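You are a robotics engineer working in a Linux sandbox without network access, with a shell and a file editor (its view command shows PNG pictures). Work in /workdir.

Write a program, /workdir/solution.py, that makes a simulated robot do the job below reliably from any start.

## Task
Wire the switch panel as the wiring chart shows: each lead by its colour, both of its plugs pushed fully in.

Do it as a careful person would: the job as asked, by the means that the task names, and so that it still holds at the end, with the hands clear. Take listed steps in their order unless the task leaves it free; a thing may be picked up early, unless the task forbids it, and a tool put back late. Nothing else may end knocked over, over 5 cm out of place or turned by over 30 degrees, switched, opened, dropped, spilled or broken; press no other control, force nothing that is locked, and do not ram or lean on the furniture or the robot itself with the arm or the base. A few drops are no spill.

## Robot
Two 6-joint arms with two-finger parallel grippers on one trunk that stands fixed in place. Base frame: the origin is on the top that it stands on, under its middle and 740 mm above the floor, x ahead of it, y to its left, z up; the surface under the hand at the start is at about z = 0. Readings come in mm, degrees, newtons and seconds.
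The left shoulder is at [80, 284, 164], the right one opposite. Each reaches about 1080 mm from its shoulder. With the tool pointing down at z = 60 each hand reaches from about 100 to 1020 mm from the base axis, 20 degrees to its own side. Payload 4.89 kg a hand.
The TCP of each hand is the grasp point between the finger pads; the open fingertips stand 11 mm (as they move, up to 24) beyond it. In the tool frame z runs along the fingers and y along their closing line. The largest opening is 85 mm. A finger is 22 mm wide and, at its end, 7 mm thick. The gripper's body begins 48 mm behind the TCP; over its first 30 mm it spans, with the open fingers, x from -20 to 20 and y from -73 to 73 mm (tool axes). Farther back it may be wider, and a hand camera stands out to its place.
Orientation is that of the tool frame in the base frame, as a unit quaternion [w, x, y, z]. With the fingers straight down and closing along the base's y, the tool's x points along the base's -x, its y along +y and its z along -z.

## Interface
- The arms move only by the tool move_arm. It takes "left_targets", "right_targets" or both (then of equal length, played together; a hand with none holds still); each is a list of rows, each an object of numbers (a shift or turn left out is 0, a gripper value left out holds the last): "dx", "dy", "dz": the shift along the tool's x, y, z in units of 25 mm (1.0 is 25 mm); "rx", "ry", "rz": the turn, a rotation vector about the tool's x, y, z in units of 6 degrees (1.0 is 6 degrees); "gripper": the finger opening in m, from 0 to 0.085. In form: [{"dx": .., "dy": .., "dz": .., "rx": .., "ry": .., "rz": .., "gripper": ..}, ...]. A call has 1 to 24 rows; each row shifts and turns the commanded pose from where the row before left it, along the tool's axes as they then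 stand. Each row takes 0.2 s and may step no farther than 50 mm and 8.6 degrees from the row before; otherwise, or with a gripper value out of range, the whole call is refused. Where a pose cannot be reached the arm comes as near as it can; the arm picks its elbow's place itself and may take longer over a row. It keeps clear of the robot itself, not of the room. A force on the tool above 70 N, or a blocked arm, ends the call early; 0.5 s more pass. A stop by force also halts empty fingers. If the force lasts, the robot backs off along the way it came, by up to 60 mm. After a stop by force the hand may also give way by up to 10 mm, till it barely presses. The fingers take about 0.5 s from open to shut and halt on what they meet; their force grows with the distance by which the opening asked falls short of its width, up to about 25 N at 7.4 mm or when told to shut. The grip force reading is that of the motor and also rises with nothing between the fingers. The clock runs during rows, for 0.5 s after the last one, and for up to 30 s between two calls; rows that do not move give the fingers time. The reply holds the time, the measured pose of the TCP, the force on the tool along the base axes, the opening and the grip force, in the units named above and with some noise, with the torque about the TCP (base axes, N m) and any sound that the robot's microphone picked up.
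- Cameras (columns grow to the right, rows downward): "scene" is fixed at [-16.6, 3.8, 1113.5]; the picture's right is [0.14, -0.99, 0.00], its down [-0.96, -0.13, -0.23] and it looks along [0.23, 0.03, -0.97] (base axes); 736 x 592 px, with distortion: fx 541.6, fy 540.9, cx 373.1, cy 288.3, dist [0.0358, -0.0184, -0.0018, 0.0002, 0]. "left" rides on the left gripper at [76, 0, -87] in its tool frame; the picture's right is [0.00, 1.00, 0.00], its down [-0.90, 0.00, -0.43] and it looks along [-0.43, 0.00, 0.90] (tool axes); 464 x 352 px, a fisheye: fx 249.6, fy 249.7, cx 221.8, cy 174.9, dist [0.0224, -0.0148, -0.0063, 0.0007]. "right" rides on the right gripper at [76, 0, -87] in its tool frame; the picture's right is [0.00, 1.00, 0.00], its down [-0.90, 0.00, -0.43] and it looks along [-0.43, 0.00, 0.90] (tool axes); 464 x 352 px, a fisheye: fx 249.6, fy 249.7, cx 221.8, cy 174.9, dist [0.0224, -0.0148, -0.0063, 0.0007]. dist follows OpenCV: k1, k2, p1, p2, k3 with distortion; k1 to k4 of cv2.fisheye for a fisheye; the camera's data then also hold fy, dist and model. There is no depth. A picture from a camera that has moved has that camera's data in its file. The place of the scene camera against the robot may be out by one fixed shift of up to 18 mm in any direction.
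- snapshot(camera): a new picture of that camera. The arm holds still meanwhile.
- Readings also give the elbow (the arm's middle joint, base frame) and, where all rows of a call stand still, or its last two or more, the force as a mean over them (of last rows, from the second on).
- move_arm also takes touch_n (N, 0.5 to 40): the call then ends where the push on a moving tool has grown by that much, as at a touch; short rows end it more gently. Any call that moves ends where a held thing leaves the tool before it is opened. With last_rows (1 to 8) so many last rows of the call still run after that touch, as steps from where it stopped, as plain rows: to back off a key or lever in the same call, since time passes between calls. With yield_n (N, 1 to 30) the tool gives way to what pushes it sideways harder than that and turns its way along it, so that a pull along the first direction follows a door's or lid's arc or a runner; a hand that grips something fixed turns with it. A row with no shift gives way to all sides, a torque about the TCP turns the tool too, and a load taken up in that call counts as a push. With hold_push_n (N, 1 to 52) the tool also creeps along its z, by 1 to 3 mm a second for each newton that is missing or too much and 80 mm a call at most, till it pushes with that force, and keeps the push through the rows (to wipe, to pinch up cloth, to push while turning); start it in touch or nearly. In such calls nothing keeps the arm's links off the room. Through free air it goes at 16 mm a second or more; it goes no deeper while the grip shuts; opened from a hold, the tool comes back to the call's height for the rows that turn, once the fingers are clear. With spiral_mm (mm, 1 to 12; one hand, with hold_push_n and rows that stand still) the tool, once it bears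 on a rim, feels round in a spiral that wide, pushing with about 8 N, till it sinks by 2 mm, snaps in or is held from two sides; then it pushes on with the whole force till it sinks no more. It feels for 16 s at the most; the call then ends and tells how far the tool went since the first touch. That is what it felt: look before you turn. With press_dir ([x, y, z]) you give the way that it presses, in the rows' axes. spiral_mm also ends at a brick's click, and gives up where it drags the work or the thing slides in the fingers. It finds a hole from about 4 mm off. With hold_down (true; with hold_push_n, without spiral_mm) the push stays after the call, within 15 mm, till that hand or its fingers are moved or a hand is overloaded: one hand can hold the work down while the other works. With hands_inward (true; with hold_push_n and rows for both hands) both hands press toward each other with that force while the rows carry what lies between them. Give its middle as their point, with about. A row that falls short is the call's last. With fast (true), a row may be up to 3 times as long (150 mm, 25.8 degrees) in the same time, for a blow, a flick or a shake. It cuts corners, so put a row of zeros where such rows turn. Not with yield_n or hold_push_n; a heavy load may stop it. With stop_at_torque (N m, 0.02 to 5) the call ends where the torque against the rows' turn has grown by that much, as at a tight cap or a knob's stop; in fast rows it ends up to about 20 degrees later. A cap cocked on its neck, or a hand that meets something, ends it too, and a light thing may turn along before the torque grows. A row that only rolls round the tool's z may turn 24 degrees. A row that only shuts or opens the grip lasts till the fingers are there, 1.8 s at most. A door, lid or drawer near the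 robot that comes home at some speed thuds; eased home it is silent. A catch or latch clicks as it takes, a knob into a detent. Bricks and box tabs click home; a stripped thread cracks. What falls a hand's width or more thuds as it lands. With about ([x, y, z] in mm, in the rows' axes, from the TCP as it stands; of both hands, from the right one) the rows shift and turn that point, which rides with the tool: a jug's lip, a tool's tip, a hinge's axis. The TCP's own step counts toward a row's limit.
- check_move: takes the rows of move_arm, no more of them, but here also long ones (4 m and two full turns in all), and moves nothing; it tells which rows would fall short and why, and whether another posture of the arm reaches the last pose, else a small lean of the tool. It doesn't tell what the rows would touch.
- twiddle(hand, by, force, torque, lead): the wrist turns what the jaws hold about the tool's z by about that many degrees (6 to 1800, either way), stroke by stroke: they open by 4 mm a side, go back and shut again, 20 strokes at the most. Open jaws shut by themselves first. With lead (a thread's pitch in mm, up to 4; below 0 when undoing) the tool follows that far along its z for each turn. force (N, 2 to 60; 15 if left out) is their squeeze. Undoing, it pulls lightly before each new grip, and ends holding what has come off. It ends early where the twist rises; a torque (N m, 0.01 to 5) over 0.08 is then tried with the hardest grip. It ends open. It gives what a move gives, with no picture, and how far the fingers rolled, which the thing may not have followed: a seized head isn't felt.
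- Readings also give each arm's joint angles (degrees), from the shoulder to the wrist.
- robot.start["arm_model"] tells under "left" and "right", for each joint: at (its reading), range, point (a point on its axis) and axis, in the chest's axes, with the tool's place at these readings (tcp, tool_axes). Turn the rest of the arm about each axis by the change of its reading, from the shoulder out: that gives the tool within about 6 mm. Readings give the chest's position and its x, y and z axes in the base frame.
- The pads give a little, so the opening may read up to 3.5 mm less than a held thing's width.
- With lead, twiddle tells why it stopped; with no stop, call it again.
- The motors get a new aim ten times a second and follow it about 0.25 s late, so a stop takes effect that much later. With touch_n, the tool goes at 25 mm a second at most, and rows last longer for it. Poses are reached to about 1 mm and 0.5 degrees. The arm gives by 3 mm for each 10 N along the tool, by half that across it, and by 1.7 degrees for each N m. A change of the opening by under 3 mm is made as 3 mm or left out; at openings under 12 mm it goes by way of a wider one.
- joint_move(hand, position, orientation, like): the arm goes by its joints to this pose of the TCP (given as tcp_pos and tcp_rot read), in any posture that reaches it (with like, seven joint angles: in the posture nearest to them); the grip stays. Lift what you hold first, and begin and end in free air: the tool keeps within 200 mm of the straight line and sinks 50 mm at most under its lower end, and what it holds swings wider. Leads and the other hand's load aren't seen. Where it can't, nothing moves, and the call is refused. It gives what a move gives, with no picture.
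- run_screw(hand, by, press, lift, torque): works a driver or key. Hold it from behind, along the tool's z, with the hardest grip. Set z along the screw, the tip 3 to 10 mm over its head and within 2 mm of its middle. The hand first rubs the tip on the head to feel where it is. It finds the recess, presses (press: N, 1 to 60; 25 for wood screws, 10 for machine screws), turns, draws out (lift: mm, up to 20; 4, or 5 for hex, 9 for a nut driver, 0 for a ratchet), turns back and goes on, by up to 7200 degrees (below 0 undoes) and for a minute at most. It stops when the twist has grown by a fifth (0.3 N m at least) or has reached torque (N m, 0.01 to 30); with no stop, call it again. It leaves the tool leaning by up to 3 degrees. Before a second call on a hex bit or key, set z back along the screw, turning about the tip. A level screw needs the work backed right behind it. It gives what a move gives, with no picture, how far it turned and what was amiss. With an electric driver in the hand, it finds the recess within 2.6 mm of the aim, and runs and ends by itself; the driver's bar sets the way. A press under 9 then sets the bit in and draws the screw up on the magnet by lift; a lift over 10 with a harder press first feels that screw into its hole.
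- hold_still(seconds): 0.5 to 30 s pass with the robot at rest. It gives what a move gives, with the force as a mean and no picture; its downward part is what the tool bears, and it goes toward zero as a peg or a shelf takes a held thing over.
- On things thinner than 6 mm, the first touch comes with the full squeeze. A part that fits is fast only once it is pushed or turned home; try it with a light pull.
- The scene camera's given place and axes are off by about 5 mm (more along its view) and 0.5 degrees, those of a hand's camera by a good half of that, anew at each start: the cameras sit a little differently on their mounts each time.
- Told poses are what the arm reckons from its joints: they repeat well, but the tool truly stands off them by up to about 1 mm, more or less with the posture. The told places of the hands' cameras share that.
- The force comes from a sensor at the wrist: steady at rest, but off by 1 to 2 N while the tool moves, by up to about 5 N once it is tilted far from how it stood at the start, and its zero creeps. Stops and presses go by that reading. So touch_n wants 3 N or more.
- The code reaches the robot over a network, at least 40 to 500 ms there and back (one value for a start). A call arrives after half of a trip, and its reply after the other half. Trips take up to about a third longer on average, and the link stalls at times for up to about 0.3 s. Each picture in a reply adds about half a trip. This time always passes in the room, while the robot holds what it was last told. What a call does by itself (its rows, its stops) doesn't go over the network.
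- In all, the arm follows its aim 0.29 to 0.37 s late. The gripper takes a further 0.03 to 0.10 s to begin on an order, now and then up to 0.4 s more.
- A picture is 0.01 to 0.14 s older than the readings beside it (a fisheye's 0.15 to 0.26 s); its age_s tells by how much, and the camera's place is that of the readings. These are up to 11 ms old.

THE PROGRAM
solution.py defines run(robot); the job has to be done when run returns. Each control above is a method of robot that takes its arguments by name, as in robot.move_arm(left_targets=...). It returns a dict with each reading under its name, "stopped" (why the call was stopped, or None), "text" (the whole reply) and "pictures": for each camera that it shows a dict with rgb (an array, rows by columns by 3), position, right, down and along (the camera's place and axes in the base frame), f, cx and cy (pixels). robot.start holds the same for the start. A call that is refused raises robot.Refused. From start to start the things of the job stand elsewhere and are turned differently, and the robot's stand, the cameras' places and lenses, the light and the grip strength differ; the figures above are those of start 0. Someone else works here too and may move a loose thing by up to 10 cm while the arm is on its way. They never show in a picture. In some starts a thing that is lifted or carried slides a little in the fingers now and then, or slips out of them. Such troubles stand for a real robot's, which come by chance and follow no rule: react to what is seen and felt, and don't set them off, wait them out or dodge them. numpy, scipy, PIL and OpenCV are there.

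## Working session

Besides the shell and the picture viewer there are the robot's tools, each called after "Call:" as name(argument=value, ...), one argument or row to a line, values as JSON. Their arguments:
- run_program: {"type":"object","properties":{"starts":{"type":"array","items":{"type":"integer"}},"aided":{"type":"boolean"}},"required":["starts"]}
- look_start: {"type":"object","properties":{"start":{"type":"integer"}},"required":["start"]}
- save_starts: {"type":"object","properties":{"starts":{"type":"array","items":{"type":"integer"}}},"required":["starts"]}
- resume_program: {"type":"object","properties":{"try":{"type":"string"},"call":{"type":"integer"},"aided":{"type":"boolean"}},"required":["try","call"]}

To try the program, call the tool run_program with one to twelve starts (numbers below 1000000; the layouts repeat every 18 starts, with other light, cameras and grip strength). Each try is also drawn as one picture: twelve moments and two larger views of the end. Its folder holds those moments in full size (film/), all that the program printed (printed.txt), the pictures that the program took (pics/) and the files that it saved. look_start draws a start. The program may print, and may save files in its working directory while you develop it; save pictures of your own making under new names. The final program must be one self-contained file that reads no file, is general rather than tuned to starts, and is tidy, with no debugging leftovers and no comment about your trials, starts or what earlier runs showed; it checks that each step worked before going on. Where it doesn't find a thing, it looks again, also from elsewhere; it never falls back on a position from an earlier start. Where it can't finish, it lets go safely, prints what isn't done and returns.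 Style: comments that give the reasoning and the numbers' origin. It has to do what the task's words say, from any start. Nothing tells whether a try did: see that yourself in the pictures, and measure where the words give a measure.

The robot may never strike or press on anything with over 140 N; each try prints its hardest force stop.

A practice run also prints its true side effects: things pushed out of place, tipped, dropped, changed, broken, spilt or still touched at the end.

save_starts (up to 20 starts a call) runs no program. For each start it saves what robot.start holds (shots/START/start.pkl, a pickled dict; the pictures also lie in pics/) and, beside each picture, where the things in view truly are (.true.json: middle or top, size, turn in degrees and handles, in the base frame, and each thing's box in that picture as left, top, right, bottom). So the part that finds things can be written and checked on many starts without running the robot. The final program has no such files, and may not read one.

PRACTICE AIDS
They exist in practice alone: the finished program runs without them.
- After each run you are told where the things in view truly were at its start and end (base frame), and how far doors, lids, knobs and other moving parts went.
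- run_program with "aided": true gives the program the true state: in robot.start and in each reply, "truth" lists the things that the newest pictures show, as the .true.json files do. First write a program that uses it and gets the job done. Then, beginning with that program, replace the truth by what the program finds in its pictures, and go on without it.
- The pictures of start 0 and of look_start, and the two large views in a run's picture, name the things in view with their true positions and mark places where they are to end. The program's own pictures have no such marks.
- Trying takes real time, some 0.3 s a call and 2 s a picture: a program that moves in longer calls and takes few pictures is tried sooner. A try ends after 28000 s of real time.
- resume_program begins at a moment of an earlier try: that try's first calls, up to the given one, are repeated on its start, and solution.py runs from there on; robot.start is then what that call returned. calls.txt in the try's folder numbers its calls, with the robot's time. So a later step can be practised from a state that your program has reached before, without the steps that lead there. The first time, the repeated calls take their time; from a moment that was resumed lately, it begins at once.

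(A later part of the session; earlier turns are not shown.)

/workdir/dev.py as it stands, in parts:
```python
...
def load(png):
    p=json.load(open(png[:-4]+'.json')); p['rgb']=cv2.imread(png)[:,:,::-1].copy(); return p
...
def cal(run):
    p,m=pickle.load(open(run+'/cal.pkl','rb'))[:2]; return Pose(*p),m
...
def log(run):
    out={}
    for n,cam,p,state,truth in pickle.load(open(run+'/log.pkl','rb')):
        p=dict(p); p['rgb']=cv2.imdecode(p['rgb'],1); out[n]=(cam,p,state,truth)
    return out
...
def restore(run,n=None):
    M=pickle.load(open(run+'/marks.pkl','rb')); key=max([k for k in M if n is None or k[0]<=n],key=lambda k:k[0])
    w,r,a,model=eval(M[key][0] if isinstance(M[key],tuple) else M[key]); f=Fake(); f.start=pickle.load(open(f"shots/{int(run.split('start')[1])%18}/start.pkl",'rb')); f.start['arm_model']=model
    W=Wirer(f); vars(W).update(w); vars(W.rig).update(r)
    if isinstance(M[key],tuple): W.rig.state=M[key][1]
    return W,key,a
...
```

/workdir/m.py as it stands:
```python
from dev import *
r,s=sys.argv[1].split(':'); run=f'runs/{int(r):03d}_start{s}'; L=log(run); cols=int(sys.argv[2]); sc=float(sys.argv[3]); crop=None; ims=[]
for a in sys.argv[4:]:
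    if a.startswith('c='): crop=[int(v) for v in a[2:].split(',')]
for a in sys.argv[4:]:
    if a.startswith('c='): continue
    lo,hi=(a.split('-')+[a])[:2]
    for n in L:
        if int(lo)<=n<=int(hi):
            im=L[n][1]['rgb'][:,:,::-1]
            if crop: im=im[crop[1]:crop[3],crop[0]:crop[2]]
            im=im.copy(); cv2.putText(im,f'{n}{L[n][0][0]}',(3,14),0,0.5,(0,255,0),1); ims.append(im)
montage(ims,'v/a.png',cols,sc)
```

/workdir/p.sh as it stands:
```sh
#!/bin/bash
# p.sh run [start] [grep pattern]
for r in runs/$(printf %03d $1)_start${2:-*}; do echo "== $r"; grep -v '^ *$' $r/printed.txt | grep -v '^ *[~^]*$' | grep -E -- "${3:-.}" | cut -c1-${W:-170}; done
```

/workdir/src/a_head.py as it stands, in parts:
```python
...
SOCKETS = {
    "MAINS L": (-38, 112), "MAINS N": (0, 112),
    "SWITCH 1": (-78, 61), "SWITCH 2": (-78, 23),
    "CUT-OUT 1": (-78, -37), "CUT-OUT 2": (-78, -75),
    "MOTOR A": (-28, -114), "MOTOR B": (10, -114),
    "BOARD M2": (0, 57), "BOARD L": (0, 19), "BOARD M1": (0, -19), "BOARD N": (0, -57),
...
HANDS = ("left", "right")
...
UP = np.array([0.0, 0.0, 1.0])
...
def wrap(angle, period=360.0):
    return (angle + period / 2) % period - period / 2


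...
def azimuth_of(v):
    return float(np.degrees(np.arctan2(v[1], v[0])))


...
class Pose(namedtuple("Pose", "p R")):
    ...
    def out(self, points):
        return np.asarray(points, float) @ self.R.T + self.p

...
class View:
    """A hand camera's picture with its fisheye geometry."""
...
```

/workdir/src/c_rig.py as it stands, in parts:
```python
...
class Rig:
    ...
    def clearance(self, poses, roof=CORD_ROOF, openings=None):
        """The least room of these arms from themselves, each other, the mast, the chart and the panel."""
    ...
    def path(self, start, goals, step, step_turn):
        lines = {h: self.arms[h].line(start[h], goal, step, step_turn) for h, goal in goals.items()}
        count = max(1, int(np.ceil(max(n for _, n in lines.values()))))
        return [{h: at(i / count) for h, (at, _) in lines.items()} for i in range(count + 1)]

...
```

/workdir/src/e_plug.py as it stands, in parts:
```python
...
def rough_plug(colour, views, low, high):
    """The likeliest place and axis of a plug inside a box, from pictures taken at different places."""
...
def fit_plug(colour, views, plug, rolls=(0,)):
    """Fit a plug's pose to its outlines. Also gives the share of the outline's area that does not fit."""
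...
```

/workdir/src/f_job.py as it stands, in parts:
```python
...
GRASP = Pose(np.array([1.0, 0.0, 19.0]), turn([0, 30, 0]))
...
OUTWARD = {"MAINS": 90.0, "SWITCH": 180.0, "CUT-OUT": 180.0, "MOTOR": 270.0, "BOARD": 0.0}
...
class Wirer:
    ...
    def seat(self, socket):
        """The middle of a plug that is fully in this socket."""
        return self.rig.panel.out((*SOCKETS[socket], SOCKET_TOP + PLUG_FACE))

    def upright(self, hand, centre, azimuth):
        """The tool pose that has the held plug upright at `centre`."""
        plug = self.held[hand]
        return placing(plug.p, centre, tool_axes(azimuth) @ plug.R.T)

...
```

Call:
run_program(
  starts=[0,1,2,3,5,15],
  aided=true,
)

```text
start 0: the program ran to its end; ended at 908 s after 376 calls; force stops 0; side effects: sp yellow b is still touched; picture: runs/013_start0/film.png
truly, at the start (base frame, mm): brown lead middle [98.0, 196.0, 3.0]; brown plug middle [97.0, 110.0, 6.0], turned -73.0 degrees; brown plug middle [139.0, 121.0, 6.0], turned -81.0 degrees; red lead middle [101.0, -234.0, 3.0]; red plug middle [89.0, -149.0, 6.0], turned -97.0 degrees; red plug middle [133.0, -154.0, 6.0], turned -95.0 degrees; blue lead middle [296.0, 257.0, 5.0]; blue plug middle [286.0, 173.0, 6.0], turned -161.0 degrees; blue plug middle [330.0, 181.0, 6.0], turned 1.0 degrees; orange lead middle [266.0, -320.0, 3.0]; orange plug middle [266.0, -234.0, 6.0], turned -111.0 degrees; orange plug middle [309.0, -246.0, 6.0], turned -107.0 degrees; yellow lead middle [291.0, 326.0, 3.0]; yellow plug middle [276.0, 242.0, 6.0], turned -80.0 degrees; yellow plug middle [320.0, 246.0, 6.0], turned -137.0 degrees; purple lead middle [428.0, -370.0, 3.0]
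truly, at the end (base frame, mm): brown lead middle [263.0, 79.0, 107.0]; brown plug middle [263.0, 31.0, 41.0], turned -155.0 degrees; brown plug middle [303.0, 82.0, 41.0], turned 90.0 degrees; red lead middle [101.0, -234.0, 3.0]; red plug middle [89.0, -149.0, 6.0], turned -97.0 degrees; red plug middle [133.0, -154.0, 6.0], turned -95.0 degrees; blue lead middle [345.0, 312.0, 3.0]; blue plug middle [254.0, 287.0, 6.0], turned -107.0 degrees; blue plug middle [316.0, 230.0, 6.0], turned -139.0 degrees; orange lead middle [266.0, -320.0, 3.0]; orange plug middle [266.0, -234.0, 6.0], turned -111.0 degrees; orange plug middle [309.0, -246.0, 6.0], turned -107.0 degrees; yellow lead middle [411.0, 220.0, 281.0]; yellow plug middle [404.0, 226.0, 139.0], turned 75.0 degrees; yellow plug middle [400.0, 179.0, 354.0], turned -90.0 degrees; purple lead middle [428.0, -370.0, 3.0]

start 1: the program ran to its end; ended at 1005 s after 582 calls; force stops 0; side effects: none; picture: runs/013_start1/film.png
truly, at the start (base frame, mm): brown lead middle [144.0, 189.0, 3.0]; brown plug middle [119.0, 107.0, 6.0], turned -89.0 degrees; brown plug middle [163.0, 106.0, 6.0], turned -97.0 degrees; red lead middle [169.0, -315.0, 3.0]; red plug middle [149.0, -232.0, 6.0], turned -92.0 degrees; red plug middle [193.0, -233.0, 6.0], turned -90.0 degrees; blue lead middle [312.0, 312.0, 3.0]; blue plug middle [308.0, 226.0, 6.0], turned -76.0 degrees; blue plug middle [351.0, 235.0, 6.0], turned -81.0 degrees; orange lead middle [276.0, -364.0, 3.0]; orange plug middle [230.0, -292.0, 6.0], turned -78.0 degrees; orange plug middle [272.0, -279.0, 6.0], turned -74.0 degrees; yellow lead middle [383.0, 254.0, 3.0]; yellow plug middle [359.0, 171.0, 6.0], turned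 -98.0 degrees; yellow plug middle [403.0, 171.0, 6.0], turned -97.0 degrees; purple lead middle [464.0, -377.0, 3.0]
truly, at the end (base frame, mm): brown lead middle [304.0, 21.0, 63.0]; brown plug middle [303.0, 82.0, 41.0], turned 180.0 degrees; brown plug middle [263.0, 31.0, 41.0], turned 114.0 degrees; red lead middle [306.0, 36.0, 80.0]; red plug middle [341.0, -11.0, 41.0], turned 180.0 degrees; red plug middle [263.0, -7.0, 41.0], turned 25.0 degrees; blue lead middle [309.0, -9.0, 75.0]; blue plug middle [341.0, -87.0, 41.0], turned -2.0 degrees; blue plug middle [341.0, 82.0, 41.0], turned 90.0 degrees; orange lead middle [288.0, -18.0, 86.0]; orange plug middle [341.0, -49.0, 41.0], turned 180.0 degrees; orange plug middle [263.0, -67.0, 41.0], turned 0.0 degrees; yellow lead middle [308.0, -87.0, 64.0]; yellow plug middle [263.0, -105.0, 41.0], turned 180.0 degrees; yellow plug middle [313.0, -144.0, 41.0], turned -90.0 degrees; purple lead middle [358.0, -57.0, 61.0]

start 2: the program ran to its end; ended at 1044 s after 604 calls; force stops 0; side effects: none; picture: runs/013_start2/film.png
truly, at the start (base frame, mm): brown lead middle [95.0, 240.0, 3.0]; brown plug middle [118.0, 157.0, 6.0], turned -95.0 degrees; red lead middle [194.0, -311.0, 3.0]; red plug middle [219.0, -229.0, 6.0], turned -122.0 degrees; red plug middle [256.0, -252.0, 6.0], turned -120.0 degrees; blue lead middle [190.0, 257.0, 3.0]; blue plug middle [173.0, 173.0, 6.0], turned -84.0 degrees; blue plug middle [217.0, 176.0, 6.0], turned -89.0 degrees; orange lead middle [378.0, -345.0, 3.0]; orange plug middle [309.0, -294.0, 6.0], turned -43.0 degrees; orange plug middle [343.0, -266.0, 6.0], turned -54.0 degrees; yellow lead middle [413.0, 307.0, 3.0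]; yellow plug middle [437.0, 225.0, 6.0], turned -60.0 degrees; yellow plug middle [475.0, 247.0, 6.0], turned -65.0 degrees; purple lead middle [406.0, -318.0, 4.0]; purple plug middle [398.0, -231.0, 6.0], turned -38.0 degrees
truly, at the end (base frame, mm): brown lead middle [332.0, 38.0, 67.0]; brown plug middle [303.0, 82.0, 41.0], turned 90.0 degrees; brown plug middle [263.0, 31.0, 41.0], turned -156.0 degrees; red lead middle [304.0, -51.0, 79.0]; red plug middle [263.0, -7.0, 41.0], turned 25.0 degrees; red plug middle [341.0, -11.0, 43.0], turned -180.0 degrees; blue lead middle [308.0, -7.0, 72.0]; blue plug middle [341.0, -87.0, 41.0], turned -1.0 degrees; blue plug middle [341.0, 82.0, 41.0], turned 90.0 degrees; orange lead middle [300.0, -33.0, 56.0]; orange plug middle [263.0, -67.0, 41.0], turned 90.0 degrees; orange plug middle [341.0, -49.0, 41.0], turned 91.0 degrees; yellow lead middle [269.0, -139.0, 112.0]; yellow plug middle [313.0, -144.0, 41.0], turned -90.0 degrees; yellow plug middle [263.0, -105.0, 41.0], turned 180.0 degrees; purple lead middle [355.0, -53.0, 57.0]

start 3: the program ran to its end; ended at 1005 s after 562 calls; force stops 0; side effects: none; picture: runs/013_start3/film.png
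truly, at the start (base frame, mm): brown lead middle [211.0, 297.0, 4.0]; brown plug middle [146.0, 240.0, 6.0], turned -73.0 degrees; brown plug middle [183.0, 216.0, 6.0], turned -74.0 degrees; red lead middle [123.0, -196.0, 3.0]; red plug middle [80.0, -122.0, 6.0], turned -75.0 degrees; red plug middle [122.0, -110.0, 6.0], turned -73.0 degrees; blue lead middle [243.0, 332.0, 3.0]; blue plug middle [255.0, 248.0, 6.0], turned -67.0 degrees; blue plug middle [296.0, 265.0, 6.0], turned -68.0 degrees; orange lead middle [260.0, -304.0, 3.0]; orange plug middle [222.0, -227.0, 6.0], turned -84.0 degrees; orange plug middle [265.0, -218.0, 6.0], turned -80.0 degrees; yellow lead middle [444.0, 307.0, 3.0]; yellow plug middle [457.0, 222.0, 6.0], turned -68.0 degrees; yellow plug middle [497.0, 239.0, 6.0], turned -73.0 degrees; purple lead middle [402.0, -327.0, 3.0]
truly, at the end (base frame, mm): brown lead middle [322.0, 89.0, 60.0]; brown plug middle [303.0, 132.0, 41.0], turned 89.0 degrees; brown plug middle [263.0, 81.0, 41.0], turned -180.0 degrees; red lead middle [310.0, 72.0, 106.0]; red plug middle [341.0, 39.0, 41.0], turned -180.0 degrees; red plug middle [263.0, 43.0, 41.0], turned -25.0 degrees; blue lead middle [321.0, 41.0, 69.0]; blue plug middle [341.0, -37.0, 41.0], turned -90.0 degrees; blue plug middle [341.0, 132.0, 41.0], turned 180.0 degrees; orange lead middle [306.0, -48.0, 92.0]; orange plug middle [263.0, -17.0, 41.0], turned 25.0 degrees; orange plug middle [341.0, 1.0, 41.0], turned -180.0 degrees; yellow lead middle [266.0, -98.0, 103.0]; yellow plug middle [313.0, -94.0, 41.0], turned -90.0 degrees; yellow plug middle [263.0, -55.0, 41.0], turned 179.0 degrees; purple lead middle [314.0, -6.0, 70.0]

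start 5: the program ran to its end; ended at 862 s after 379 calls; force stops 0; side effects: sp yellow a is still touched; picture: runs/013_start5/film.png
truly, at the start (base frame, mm): brown lead middle [93.0, 109.0, 3.0]; brown plug middle [102.0, 24.0, 6.0], turned -66.0 degrees; brown plug middle [143.0, 39.0, 6.0], turned -74.0 degrees; red lead middle [224.0, -409.0, 3.0]; red plug middle [210.0, -324.0, 6.0], turned -96.0 degrees; red plug middle [254.0, -328.0, 6.0], turned -94.0 degrees; blue lead middle [248.0, 233.0, 3.0]; blue plug middle [252.0, 147.0, 6.0], turned -71.0 degrees; blue plug middle [294.0, 160.0, 6.0], turned -76.0 degrees; orange lead middle [319.0, -434.0, 3.0]; orange plug middle [291.0, -353.0, 6.0], turned -91.0 degrees; orange plug middle [335.0, -349.0, 6.0], turned -87.0 degrees; yellow lead middle [399.0, 248.0, 3.0]; yellow plug middle [384.0, 164.0, 6.0], turned -86.0 degrees; yellow plug middle [428.0, 167.0, 6.0], turned -91.0 degrees; purple lead middle [463.0, -403.0, 3.0]
truly, at the end (base frame, mm): brown lead middle [259.0, 27.0, 104.0]; brown plug middle [263.0, -19.0, 41.0], turned -155.0 degrees; brown plug middle [303.0, 32.0, 41.0], turned 90.0 degrees; red lead middle [224.0, -409.0, 3.0]; red plug middle [210.0, -324.0, 6.0], turned -96.0 degrees; red plug middle [254.0, -328.0, 6.0], turned -94.0 degrees; blue lead middle [248.0, 233.0, 3.0]; blue plug middle [252.0, 147.0, 6.0], turned -71.0 degrees; blue plug middle [294.0, 160.0, 6.0], turned -76.0 degrees; orange lead middle [319.0, -434.0, 3.0]; orange plug middle [291.0, -353.0, 6.0], turned -91.0 degrees; orange plug middle [335.0, -349.0, 6.0], turned -87.0 degrees; yellow lead middle [390.0, 165.0, 284.0]; yellow plug middle [400.0, 125.0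, 356.0], turned -90.0 degrees; yellow plug middle [399.0, 172.0, 141.0], turned 99.0 degrees; purple lead middle [463.0, -403.0, 3.0]

start 15: the program ran to its end; ended at 521 s after 312 calls; force stops 0; side effects: sp brown b is still touched; picture: runs/013_start15/film.png
truly, at the start (base frame, mm): brown lead middle [29.0, 243.0, 3.0]; brown plug middle [56.0, 162.0, 6.0], turned -54.0 degrees; brown plug middle [92.0, 186.0, 6.0], turned -62.0 degrees; red lead middle [86.0, -245.0, 3.0]; red plug middle [25.0, -184.0, 6.0], turned -60.0 degrees; red plug middle [63.0, -162.0, 6.0], turned -58.0 degrees; blue lead middle [252.0, 299.0, 3.0]; blue plug middle [205.0, 227.0, 6.0], turned -106.0 degrees; blue plug middle [247.0, 213.0, 6.0], turned -111.0 degrees; orange lead middle [223.0, -325.0, 3.0]; orange plug middle [211.0, -240.0, 6.0], turned -103.0 degrees; orange plug middle [255.0, -246.0, 6.0], turned -99.0 degrees; yellow lead middle [322.0, 273.0, 3.0]; yellow plug middle [340.0, 189.0, 6.0], turned -64.0 degrees; yellow plug middle [379.0, 209.0, 6.0], turned -69.0 degrees; purple lead middle [316.0, -376.0, 3.0]
truly, at the end (base frame, mm): brown lead middle [371.0, 211.0, 280.0]; brown plug middle [365.0, 211.0, 138.0], turned 70.0 degrees; brown plug middle [360.0, 176.0, 353.0], turned -90.0 degrees; red lead middle [86.0, -245.0, 3.0]; red plug middle [25.0, -184.0, 6.0], turned -60.0 degrees; red plug middle [63.0, -162.0, 6.0], turned -58.0 degrees; blue lead middle [252.0, 299.0, 3.0]; blue plug middle [205.0, 227.0, 6.0], turned -106.0 degrees; blue plug middle [247.0, 213.0, 6.0], turned -111.0 degrees; orange lead middle [223.0, -325.0, 3.0]; orange plug middle [211.0, -240.0, 6.0], turned -103.0 degrees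; orange plug middle [255.0, -246.0, 6.0], turned -99.0 degrees; yellow lead middle [322.0, 273.0, 3.0]; yellow plug middle [340.0, 189.0, 6.0], turned -64.0 degrees; yellow plug middle [379.0, 209.0, 6.0], turned -69.0 degrees; purple lead middle [316.0, -376.0, 3.0]
```

```bash
cd /workdir; W=150 ./p.sh 13 '*' 'search|lead:|Trouble|Error|STOP|heard|spiral|end at'
```

```text
== runs/013_start0
#23 search (bro 0.01/0.00 0.04/0.00 yel 0.12/0.00 0.12/0.01 blu 0.10/0.00 0.08/0.00 pur 0.03/0.00 0.11/0.00 red 0.06/0.00 0.08/0.00 ora 0.04/0.01 0.10
yellow lead: no plug was seen to hang still
yellow lead: no plug was seen to hang still
yellow lead: no plug was seen to hang still
yellow lead: no plug was seen to hang still
yellow lead: no plug was seen to hang still
yellow lead: no plug was seen to hang still
yellow lead: no plug was seen to hang still
yellow lead: no plug was seen to hang still
    raise Trouble("gave up")
<run_path>.Trouble: gave up
end at 907.9 
== runs/013_start1
#23 search (bro 0.03/0.00 0.06/0.00 yel 0.00/0.00 0.05/0.00 blu 0.13/0.00 0.16/0.00 pur 0.13/0.00 0.25/0.00 red 0.12/0.00 0.14/0.00 ora 0.05/0.00 0.11
#84       STOP stopped in row 3 (left hand): it sank and bears again, or is held from two sides; the commanded pose is now th
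#84     spiral [-0.5 1.7 4.4] [0.6 0.3 1.4] (the left tool went since the first touch: [-1.6, 0.9, -8.4] stopped in row 3 (left hand): it sank and bea
#92       STOP stopped in row 5 (right hand): the force on the tool changed by as much as was asked; the commanded pose now l
brown lead: stopped in row 5 (right hand): the force on the tool changed by as much as was asked; the commanded pose now lies on the row's line, as fa
#93       heard: pop
#278       STOP stopped in row 6 (right hand): the held thing left the tool; the commanded pose is now the measured one
blue lead: stopped in row 6 (right hand): the held thing left the tool; the commanded pose is now the measured one
end at 1004.9 
== runs/013_start15
#23 search (bro 0.01/0.00 0.09/0.00 yel 0.07/0.00 0.10/0.00 blu 0.06/0.00 0.06/0.00 pur 0.09/0.00 0.11/0.00 red 0.11/0.00 0.14/0.00 ora 0.20/0.00 0.13
brown lead: the plug did not go into MAINS L
brown lead: the plug did not go into MAINS L
brown lead: the plug did not go into MAINS L
brown lead: the plug did not go into MAINS L
brown lead: the plug did not go into MAINS L
brown lead: the plug did not go into MAINS L
brown lead: the hanging plug moved
brown lead: the plug was not caught by its faces
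    raise Trouble("gave up")
<run_path>.Trouble: gave up
end at 521.4 
== runs/013_start2
#23 search (bro 0.04/0.00 0.03/0.00 yel 0.04/0.00 0.06/0.00 blu 0.13/0.00 0.34/0.00 pur 0.21/0.00 0.37/0.00 red 0.02/0.00 0.03/0.00 ora 0.10/0.00 0.13
#171       STOP stopped in row 3 (left hand): it sank and bears again, or is held from two sides; the commanded pose is now th
#171     spiral [-0.2 1.8 5.4] [0.2 -0.3 1.1] (the left tool went since the first touch: [0.1, 2.2, -8.4] stopped in row 3 (left hand): it sank and be
#246       STOP stopped in row 4 (left hand): the held thing left the tool; the commanded pose is now the measured one
blue lead: stopped in row 4 (left hand): the held thing left the tool; the commanded pose is now the measured one
#372       STOP stopped in row 8 (left hand): the force on the tool changed by as much as was asked; the commanded pose now li
purple lead: stopped in row 8 (left hand): the force on the tool changed by as much as was asked; the commanded pose now lies on the row's line, as fa
red lead: the plug did not go into BOARD L
#455       heard: pop
#489       STOP stopped in row 3 (left hand): it sank and bears again, or is held from two sides; the commanded pose is now th
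#489     spiral [0.7 2.2 0.4] [0.2 -0.2 -1.6] (the left tool went since the first touch: [0.6, 1.8, -12.0] heard: snap stopped in row 3 (left hand): i
end at 1044.3 
== runs/013_start3
#23 search (bro 0.12/0.00 0.15/0.00 yel 0.06/0.00 0.07/0.00 blu 0.06/0.00 0.14/0.00 pur 0.07/0.00 0.16/0.00 red 0.03/0.00 0.03/0.00 ora 0.05/0.00 0.06
brown lead: the hanging plug moved
#272       STOP stopped in row 3 (right hand): it sank and bears again, or is held from two sides; the commanded pose is now t
#272     spiral [-3.2 -0.4 9.4] [0.7 1.8 -2.6] (the right tool went since the first touch: [-4.7, -0.8, -6.1] stopped in row 3 (right hand): it sank a
#338       STOP stopped in row 5 (right hand): the held thing left the tool; the commanded pose is now the measured one
purple lead: stopped in row 5 (right hand): the held thing left the tool; the commanded pose is now the measured one
#461       STOP stopped in row 3 (right hand): it sank and bears again, or is held from two sides; the commanded pose is now t
#461     spiral [-2.5 -0.7 6.1] [1.3 0.7 0.8] (the right tool went since the first touch: [-3.0, -1.4, -6.4] stopped in row 3 (right hand): it sank an
end at 1004.5 
== runs/013_start5
#23 search (bro 0.02/0.00 0.16/0.00 yel 0.18/0.00 0.24/0.00 blu 0.19/0.00 0.24/0.00 pur 0.04/0.00 0.23/0.00 red 0.03/0.00 0.03/0.00 ora 0.11/0.00 0.15
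brown lead: no room to pick it up
yellow lead: no plug was seen to hang still
yellow lead: no plug was seen to hang still
yellow lead: no plug was seen to hang still
yellow lead: no plug was seen to hang still
yellow lead: no plug was seen to hang still
yellow lead: no plug was seen to hang still
yellow lead: no plug was seen to hang still
yellow lead: no plug was seen to hang still
    raise Trouble("gave up")
<run_path>.Trouble: gave up
end at 862.1 
```

```bash
cd /workdir; W=140 ./p.sh 13 15 'plug_in|start \[|press|  in ' | head -9; W=140 ./p.sh 13 2 | awk '/^#4(3[5-9]|[45][0-9]|8[4-9]|9[0-9])|^#50[0-9]/' | grep -E 'plug_in|start|press|  in '; W=120 ./p.sh 13 '[05]' | grep -E '^#1[2-6][0-9] ' | grep -E 'catch|fit' | head -24
```

```text
== runs/013_start15
#77 plug_in left MAINS L 89.89 [-0.37 -0.18 -0.00] TRUE d=[0.5 -0.2 -2.2] tilt 2 yaw 90.0
#82     start [-0.3 -1.1 11.3] [-0.7 -3.1 1.6]
#83     press [-0.3 -1.1 11.3] [0.3 -2.1 0.3] ()
#84     press [-0.3 -1.1 11.3] [0.1 -2.0 0.2] ()
#87   in False [-0.3 -1.1 0.4] TRUE d=[-0.2 -1.2 9.4] tilt 2 yaw 90.0
#114 plug_in left MAINS L 89.93 [-0.44 -0.06 -0.00] TRUE d=[0.5 -0.1 -1.8] tilt 1 yaw 90.0
#119     start [-0.1 -0.2 12.2] [0.20 -0.40 0.00]
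#120     press [-0.1 -0.2 12.2] [0.80 0.60 -0.70] ()
#435     start [0.8 1.4 8.7] [0.7 3.4 5.1]
#436     press [0.8 1.5 -0.7] [-1.3 8.3 23.4] (snap)
#437     press [0.8 1.5 -0.7] [-0.9 7.6 20.5] (snap)
#440   in True [0.0 0.4 3.2] TRUE d=[0.23 0.09 -0.02] tilt 0 yaw 26.0
#441 plug_in right BOARD L -0.32 [0.64 -0.60 0.00] TRUE d=[0.55 0.20 0.42] tilt 2 yaw 180.0
#446     start [-0.3 -0.3 8.3] [-0.8 -0.1 3.6]
#447     press [-0.4 -0.2 2.1] [-2.4 -2.7 22.2] ()
#448     press [-0.4 -0.2 2.0] [-2.5 -2.7 22.5] ()
#449     press [-0.4 -0.2 1.9] [-3.5 -3.1 25.0] ()
#450     press [-0.4 -0.3 1.8] [-4.2 -3.0 25.4] ()
#451     press [-0.3 -0.3 1.7] [-4.9 -4.1 28.3] ()
#454   in False [2.4 0.2 2.0] TRUE d=[0.2 -0.1 2.0] tilt 1 yaw 180.0
#488     start [0.2 0.4 12.5] [-0.9 4.0 13.6]
#490     press [0.8 1.5 -0.5] [-2.6 5.8 21.8] (snap)
#491     press [0.8 1.4 -0.6] [-2.7 5.7 21.8] (snap)
#494   in True [1.8 -4.3 1.1] TRUE d=[0.23 0.09 -0.02] tilt 1 yaw 25.0
#495 plug_in right BOARD L -0.22 [0.32 -0.71 0.00] TRUE d=[-0.30 -0.05 -0.30] tilt 1 yaw 180.0
#500     start [0.1 -0.4 8.7] [-1.1 -0.8 3.8]
#501     press [0.2 -0.2 1.5] [-2.8 -3.5 21.9] ()
#502     press [0.2 -0.1 1.4] [-2.4 -3.2 22.2] ()
#503     press [0.3 -0.1 1.4] [-3.4 -3.7 25.3] ()
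#504     press [0.3 -0.1 1.3] [-4.2 -3.8 28.3] ()
#505     press [0.4 -0.1 1.3] [-4.6 -4.3 30.9] (snap)
#508   in True [2.2 -1.0 2.6] TRUE d=[0.2 -0.1 2.0] tilt 1 yaw 180.0
#124 catch right ([-2.5 2.5 2.5] [-0.04 0.09 -0.99])
#124   fit [-2.9 4.7 3.6] [-0.03 0.09 -1.00] 7.68 0.10 TRUE d=[0.90 -0.01 -0.63] tilt 4 yaw -104.0
#127   fit [-2.9 4.8 3.6] [-0.04 0.09 -0.99] 7.79 0.12 TRUE d=[0.97 -0.09 -0.63] tilt 4 yaw -104.0
#129   fit [-2.8 5.1 3.5] [-0.04 0.12 -0.99] 6.44 0.10 TRUE d=[0.83 -0.41 -0.55] tilt 4 yaw -104.0
#145 catch left ([2.5 7.5 -2.5] [0.40 -0.29 -0.87])
#145   fit [1.3 5.3 1.0] [0.12 0.05 -0.99] 59.07 0.33 TRUE d=[2.6 -1.6 -1.0] tilt 6 yaw 75.0
#152 catch left ([2.5 7.5 -2.5] [0.33 -0.24 -0.91])
#152   fit [1.3 5.5 0.7] [0.17 0.07 -0.98] 54.96 0.47 TRUE d=[2.5 -1.7 -0.7] tilt 6 yaw 75.0
#159 catch left ([0.0 5.0 -2.5] [0.03 -0.10 -0.99])
#159   fit [1.0 5.5 0.4] [0.17 0.06 -0.98] 55.31 0.32 TRUE d=[2.8 -1.7 -0.4] tilt 6 yaw 75.0
#166 catch left ([2.5 7.5 -2.5] [0.40 -0.29 -0.87])
#166   fit [0.9 5.0 0.7] [0.13 0.05 -0.99] 58.15 0.55 TRUE d=[3.0 -1.3 -0.7] tilt 6 yaw 75.0
#127 catch right ([10.0 2.5 2.5] [0.06 0.09 -0.99])
#127   fit [10.4 2.9 4.8] [0.05 0.01 -1.00] 28.43 0.18 TRUE d=[-0.4 1.2 -0.8] tilt 4 yaw -74.0
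#130   fit [10.3 3.0 4.6] [0.05 0.02 -1.00] 28.51 0.16 TRUE d=[-0.4 1.0 -0.6] tilt 4 yaw -74.0
#132   fit [10.5 3.8 4.7] [0.04 0.03 -1.00] 22.70 0.20 TRUE d=[-0.51 0.25 -0.71] tilt 4 yaw -74.0
#148 catch left ([-5.0 0.0 5.0] [-0.10 0.01 -0.99])
#148   fit [-4.3 0.1 7.0] [-0.09 0.14 -0.99] 64.67 0.36 TRUE d=[2.4 -1.1 -3.0] tilt 4 yaw 99.0
#155 catch left ([-5.0 0.0 5.0] [-0.10 0.01 -0.99])
#155   fit [-4.7 0.1 7.3] [-0.11 0.09 -0.99] 65.46 0.49 TRUE d=[2.8 -1.1 -3.3] tilt 4 yaw 99.0
#162 catch left ([-5.0 2.5 7.5] [-0.17 0.12 -0.98])
#162   fit [-4.3 -0.1 6.6] [-0.10 0.12 -0.99] 65.74 0.35 TRUE d=[2.4 -0.9 -2.6] tilt 4 yaw 99.0
#169 catch left ([-5.0 0.0 5.0] [-0.10 0.01 -0.99])
#169   fit [-4.4 0.0 6.7] [-0.08 0.08 -0.99] 63.84 0.38 TRUE d=[2.5 -1.0 -2.7] tilt 4 yaw 99.0
```

```bash
cd /workdir; ./p.sh 13 15 'carry' | head -3; python3 m.py 13:2 3 1.5 441 445 454 495 511 512 c=100,70,364,270; cp v/a.png v/b.png; python3 m.py 13:0 3 1.5 141-145 c=100,70,364,270; cp v/a.png v/c.png; python3 m.py 13:5 3 1.5 144-148 c=100,70,364,270; python3 -c "
import cv2,numpy as np
cv2.imwrite('v/a.png',np.vstack([cv2.imread('v/%s.png'%c) for c in 'bca']))"
```

```text
== runs/013_start15
#73 carry -11.81 (MAINS L SWITCH 1) (90.00 -130.00) 6.43
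#110 carry -11.81 (MAINS L SWITCH 1) (90.00 -130.00) 6.43
```

View /workdir/v/a.png

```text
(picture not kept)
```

```bash
cd /workdir; cat > t11.py <<'E'
from dev import *
W,key,a=restore('runs/013_start15',77); rig=W.rig; W.held={h:GRASP for h in HANDS}
for s in SOCKETS:
    o=[]
    for h in HANDS:
        o.append(' '.join('%4d'%max(-99,rig.clearance({h:W.upright(h,W.seat(s),OUTWARD[s.split()[0]]+sw)},0)) for sw in range(-90,91,30)))
    print('%-10s'%s,' | '.join(o))
E
python3 t11.py
cat > mkset.py <<'E'
# collect the fan views of all catches in aided runs
from dev import *
import re
S=[]
for run in sorted(glob.glob('runs/0*')):
    if int(run[5:8])<13 or not os.path.exists(run+'/cal.pkl') or not os.path.exists(run+'/log.pkl'): continue
    L=log(run); M=pickle.load(open(run+'/marks.pkl','rb')); keys=sorted(M); seen=set()
    for k in keys:
        if k[1]!='catch': continue
        w,r,a,_=eval(M[k][0]); colour,hand=a; ns=[n for n in L if n>k[0]][:3]
        if len(ns)<3 or ns[-1]-ns[0]>6 or not L[ns[-1]][3] or (colour,hand) in seen: continue
        seen.add((colour,hand))
        t=[[x for x in L[n][3] if x['name']==colour+' plug' and np.linalg.norm(x['centre']-w['station'])<60] for n in ns]
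        if all(t) and np.ptp([x[0]['centre'] for x in t],axis=0).max()>1: continue
        S.append((run[5:]+'#%d'%ns[-1],colour,w['station'],[(L[n][1],r['mount'][hand]) for n in ns],t[-1][0] if t[-1] else None))
pickle.dump(S,open('set.pkl','wb')); print(len(S))
E
cat > t12.py <<'E'
from dev import *
from multiprocessing import Pool
cv2.setNumThreads(1)
def one(c):
    name,colour,st,ps,t=c; views=[View(*p) for p in ps]; t0=time.time()
    p=rough_plug(colour,views,st-(45,45,40),st+(45,45,60))
    if p is None: return name,colour,None
    p,bad=fit_plug(colour,views,p,(0,30,60))
    e=np.r_[t['centre']-p.out(UP),np.degrees(np.arccos(-p.R[2,2]))-t['tilt'],wrap(azimuth_of(p.R[:,1])-t['yaw'],90)] if t else np.full(5,np.nan)
    return name,colour,np.r_[e,bad,time.time()-t0]
if __name__=='__main__':
    R=Pool(2).map(one,pickle.load(open('set.pkl','rb')))
    for n,c,e in R:
        if e is None or e[5]>0.14 or abs(e[:2]).max()>1.4 or abs(e[2])>2 or abs(e[3])>2.5 or abs(e[4])>6: print(n,c,e)
    E=np.array([e for _,_,e in R if e is not None]); print(len(E),'mean',np.nanmean(E,0),'std',np.nanstd(E,0))
E
python3 mkset.py; OMP_NUM_THREADS=1 python3 t12.py
```

```text
MAINS L      35   35   35   13  -99   33   26 |   35   35  -99   35   35   35   12
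MAINS N      35   35   35   35   11   35   34 |   35   35  -99   35   35   35   34
SWITCH 1     32    5  -12  -20  -20  -11   -2 |   32    5  -12  -20  -20  -11   -2
SWITCH 2      7  -15  -12  -37  -13  -10   15 |    7  -15  -12  -37  -13  -10   15
CUT-OUT 1     2   -3  -44  -10    3   35   35 |    2   -3  -44    3    9  -99  -99
CUT-OUT 2    27  -29  -14  -18   22   35   35 |   27  -29  -14   26  -99  -99  -99
MOTOR A      23   35   35   35  -99   35   35 |   34  -99  -99  -99   35   35   35
MOTOR B      35   35   35   35  -99   35   35 |   35  -99  -99   14   35   35   35
BOARD M2     35   35   35   35   35   35   35 |   35   35   35   35   35  -99   35
BOARD L      35  -99   35   35   35   35   35 |   35   35   35   35   35   35   35
BOARD M1     35  -99   35   35   35   35   35 |   35   35   35   35   35   35   35
BOARD N      35  -99   35   35   35   35   35 |   33   35   35   35  -99   35   35
46
013_start0#65 brown [ 0.67  0.01 -0.63  0.22  6.65  0.05  0.46]
013_start0#124 yellow [ 0.9  -0.01 -0.63  1.33 21.68  0.1   0.54]
013_start0#145 yellow [  2.55  -1.58  -1.01   1.39 -15.93   0.33   0.71]
013_start1#66 brown [  0.76  -0.24  -0.41   1.98 -12.87   0.05   0.48]
013_start1#187 yellow [ 0.1   0.57 -0.35  1.54 12.07  0.06  0.53]
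013_start1#534 orange [ 0.37 -0.44 -0.21 -0.09 -9.75  0.06  0.51]
013_start15#65 brown [-0.28  0.33 -1.5   0.44 11.23  0.13  0.45]
013_start2#65 brown [-0.21  0.09 -0.19 -0.27 -1.39  0.22  0.5 ]
013_start2#152 yellow [ 0.25 -0.68 -1.25 -0.04  5.18  0.16  0.48]
013_start2#237 blue [-0.03 -1.02 -1.26  1.04  9.03  0.14  0.49]
013_start2#396 red [-1.38 -1.63 -0.18 -0.03 -1.11  0.    0.47]
013_start2#417 red [ 0.6   0.12  0.98  0.33 -7.72  0.03  0.46]
013_start2#556 orange [0.27 0.21 0.62 0.22 9.05 0.02 0.49]
013_start3#65 brown [ 0.17  0.63 -1.3  -0.29 -9.11  0.09  0.52]
013_start3#139 yellow [ 0.15  0.46 -2.23  0.94  1.81  0.01  0.56]
013_start3#161 yellow [-0.42  0.32 -1.05  0.03  4.5   0.19  0.51]
013_start3#431 red [ 0.28 -0.74 -2.09 -0.82  5.22  0.    0.54]
013_start5#68 brown [  0.37   0.39  -2.04  -0.4  -11.17   0.08   0.46]
013_start5#127 yellow [-0.42  1.21 -0.83 -1.15 12.43  0.18  0.69]
013_start5#148 yellow [  2.41  -1.11  -3.02   5.5  -34.33   0.36   0.66]
46 mean [ 0.21 -0.14 -0.85  0.49  0.12  0.06  0.52] std [0.74 0.66 0.8  1.06 8.98 0.08 0.07]
```

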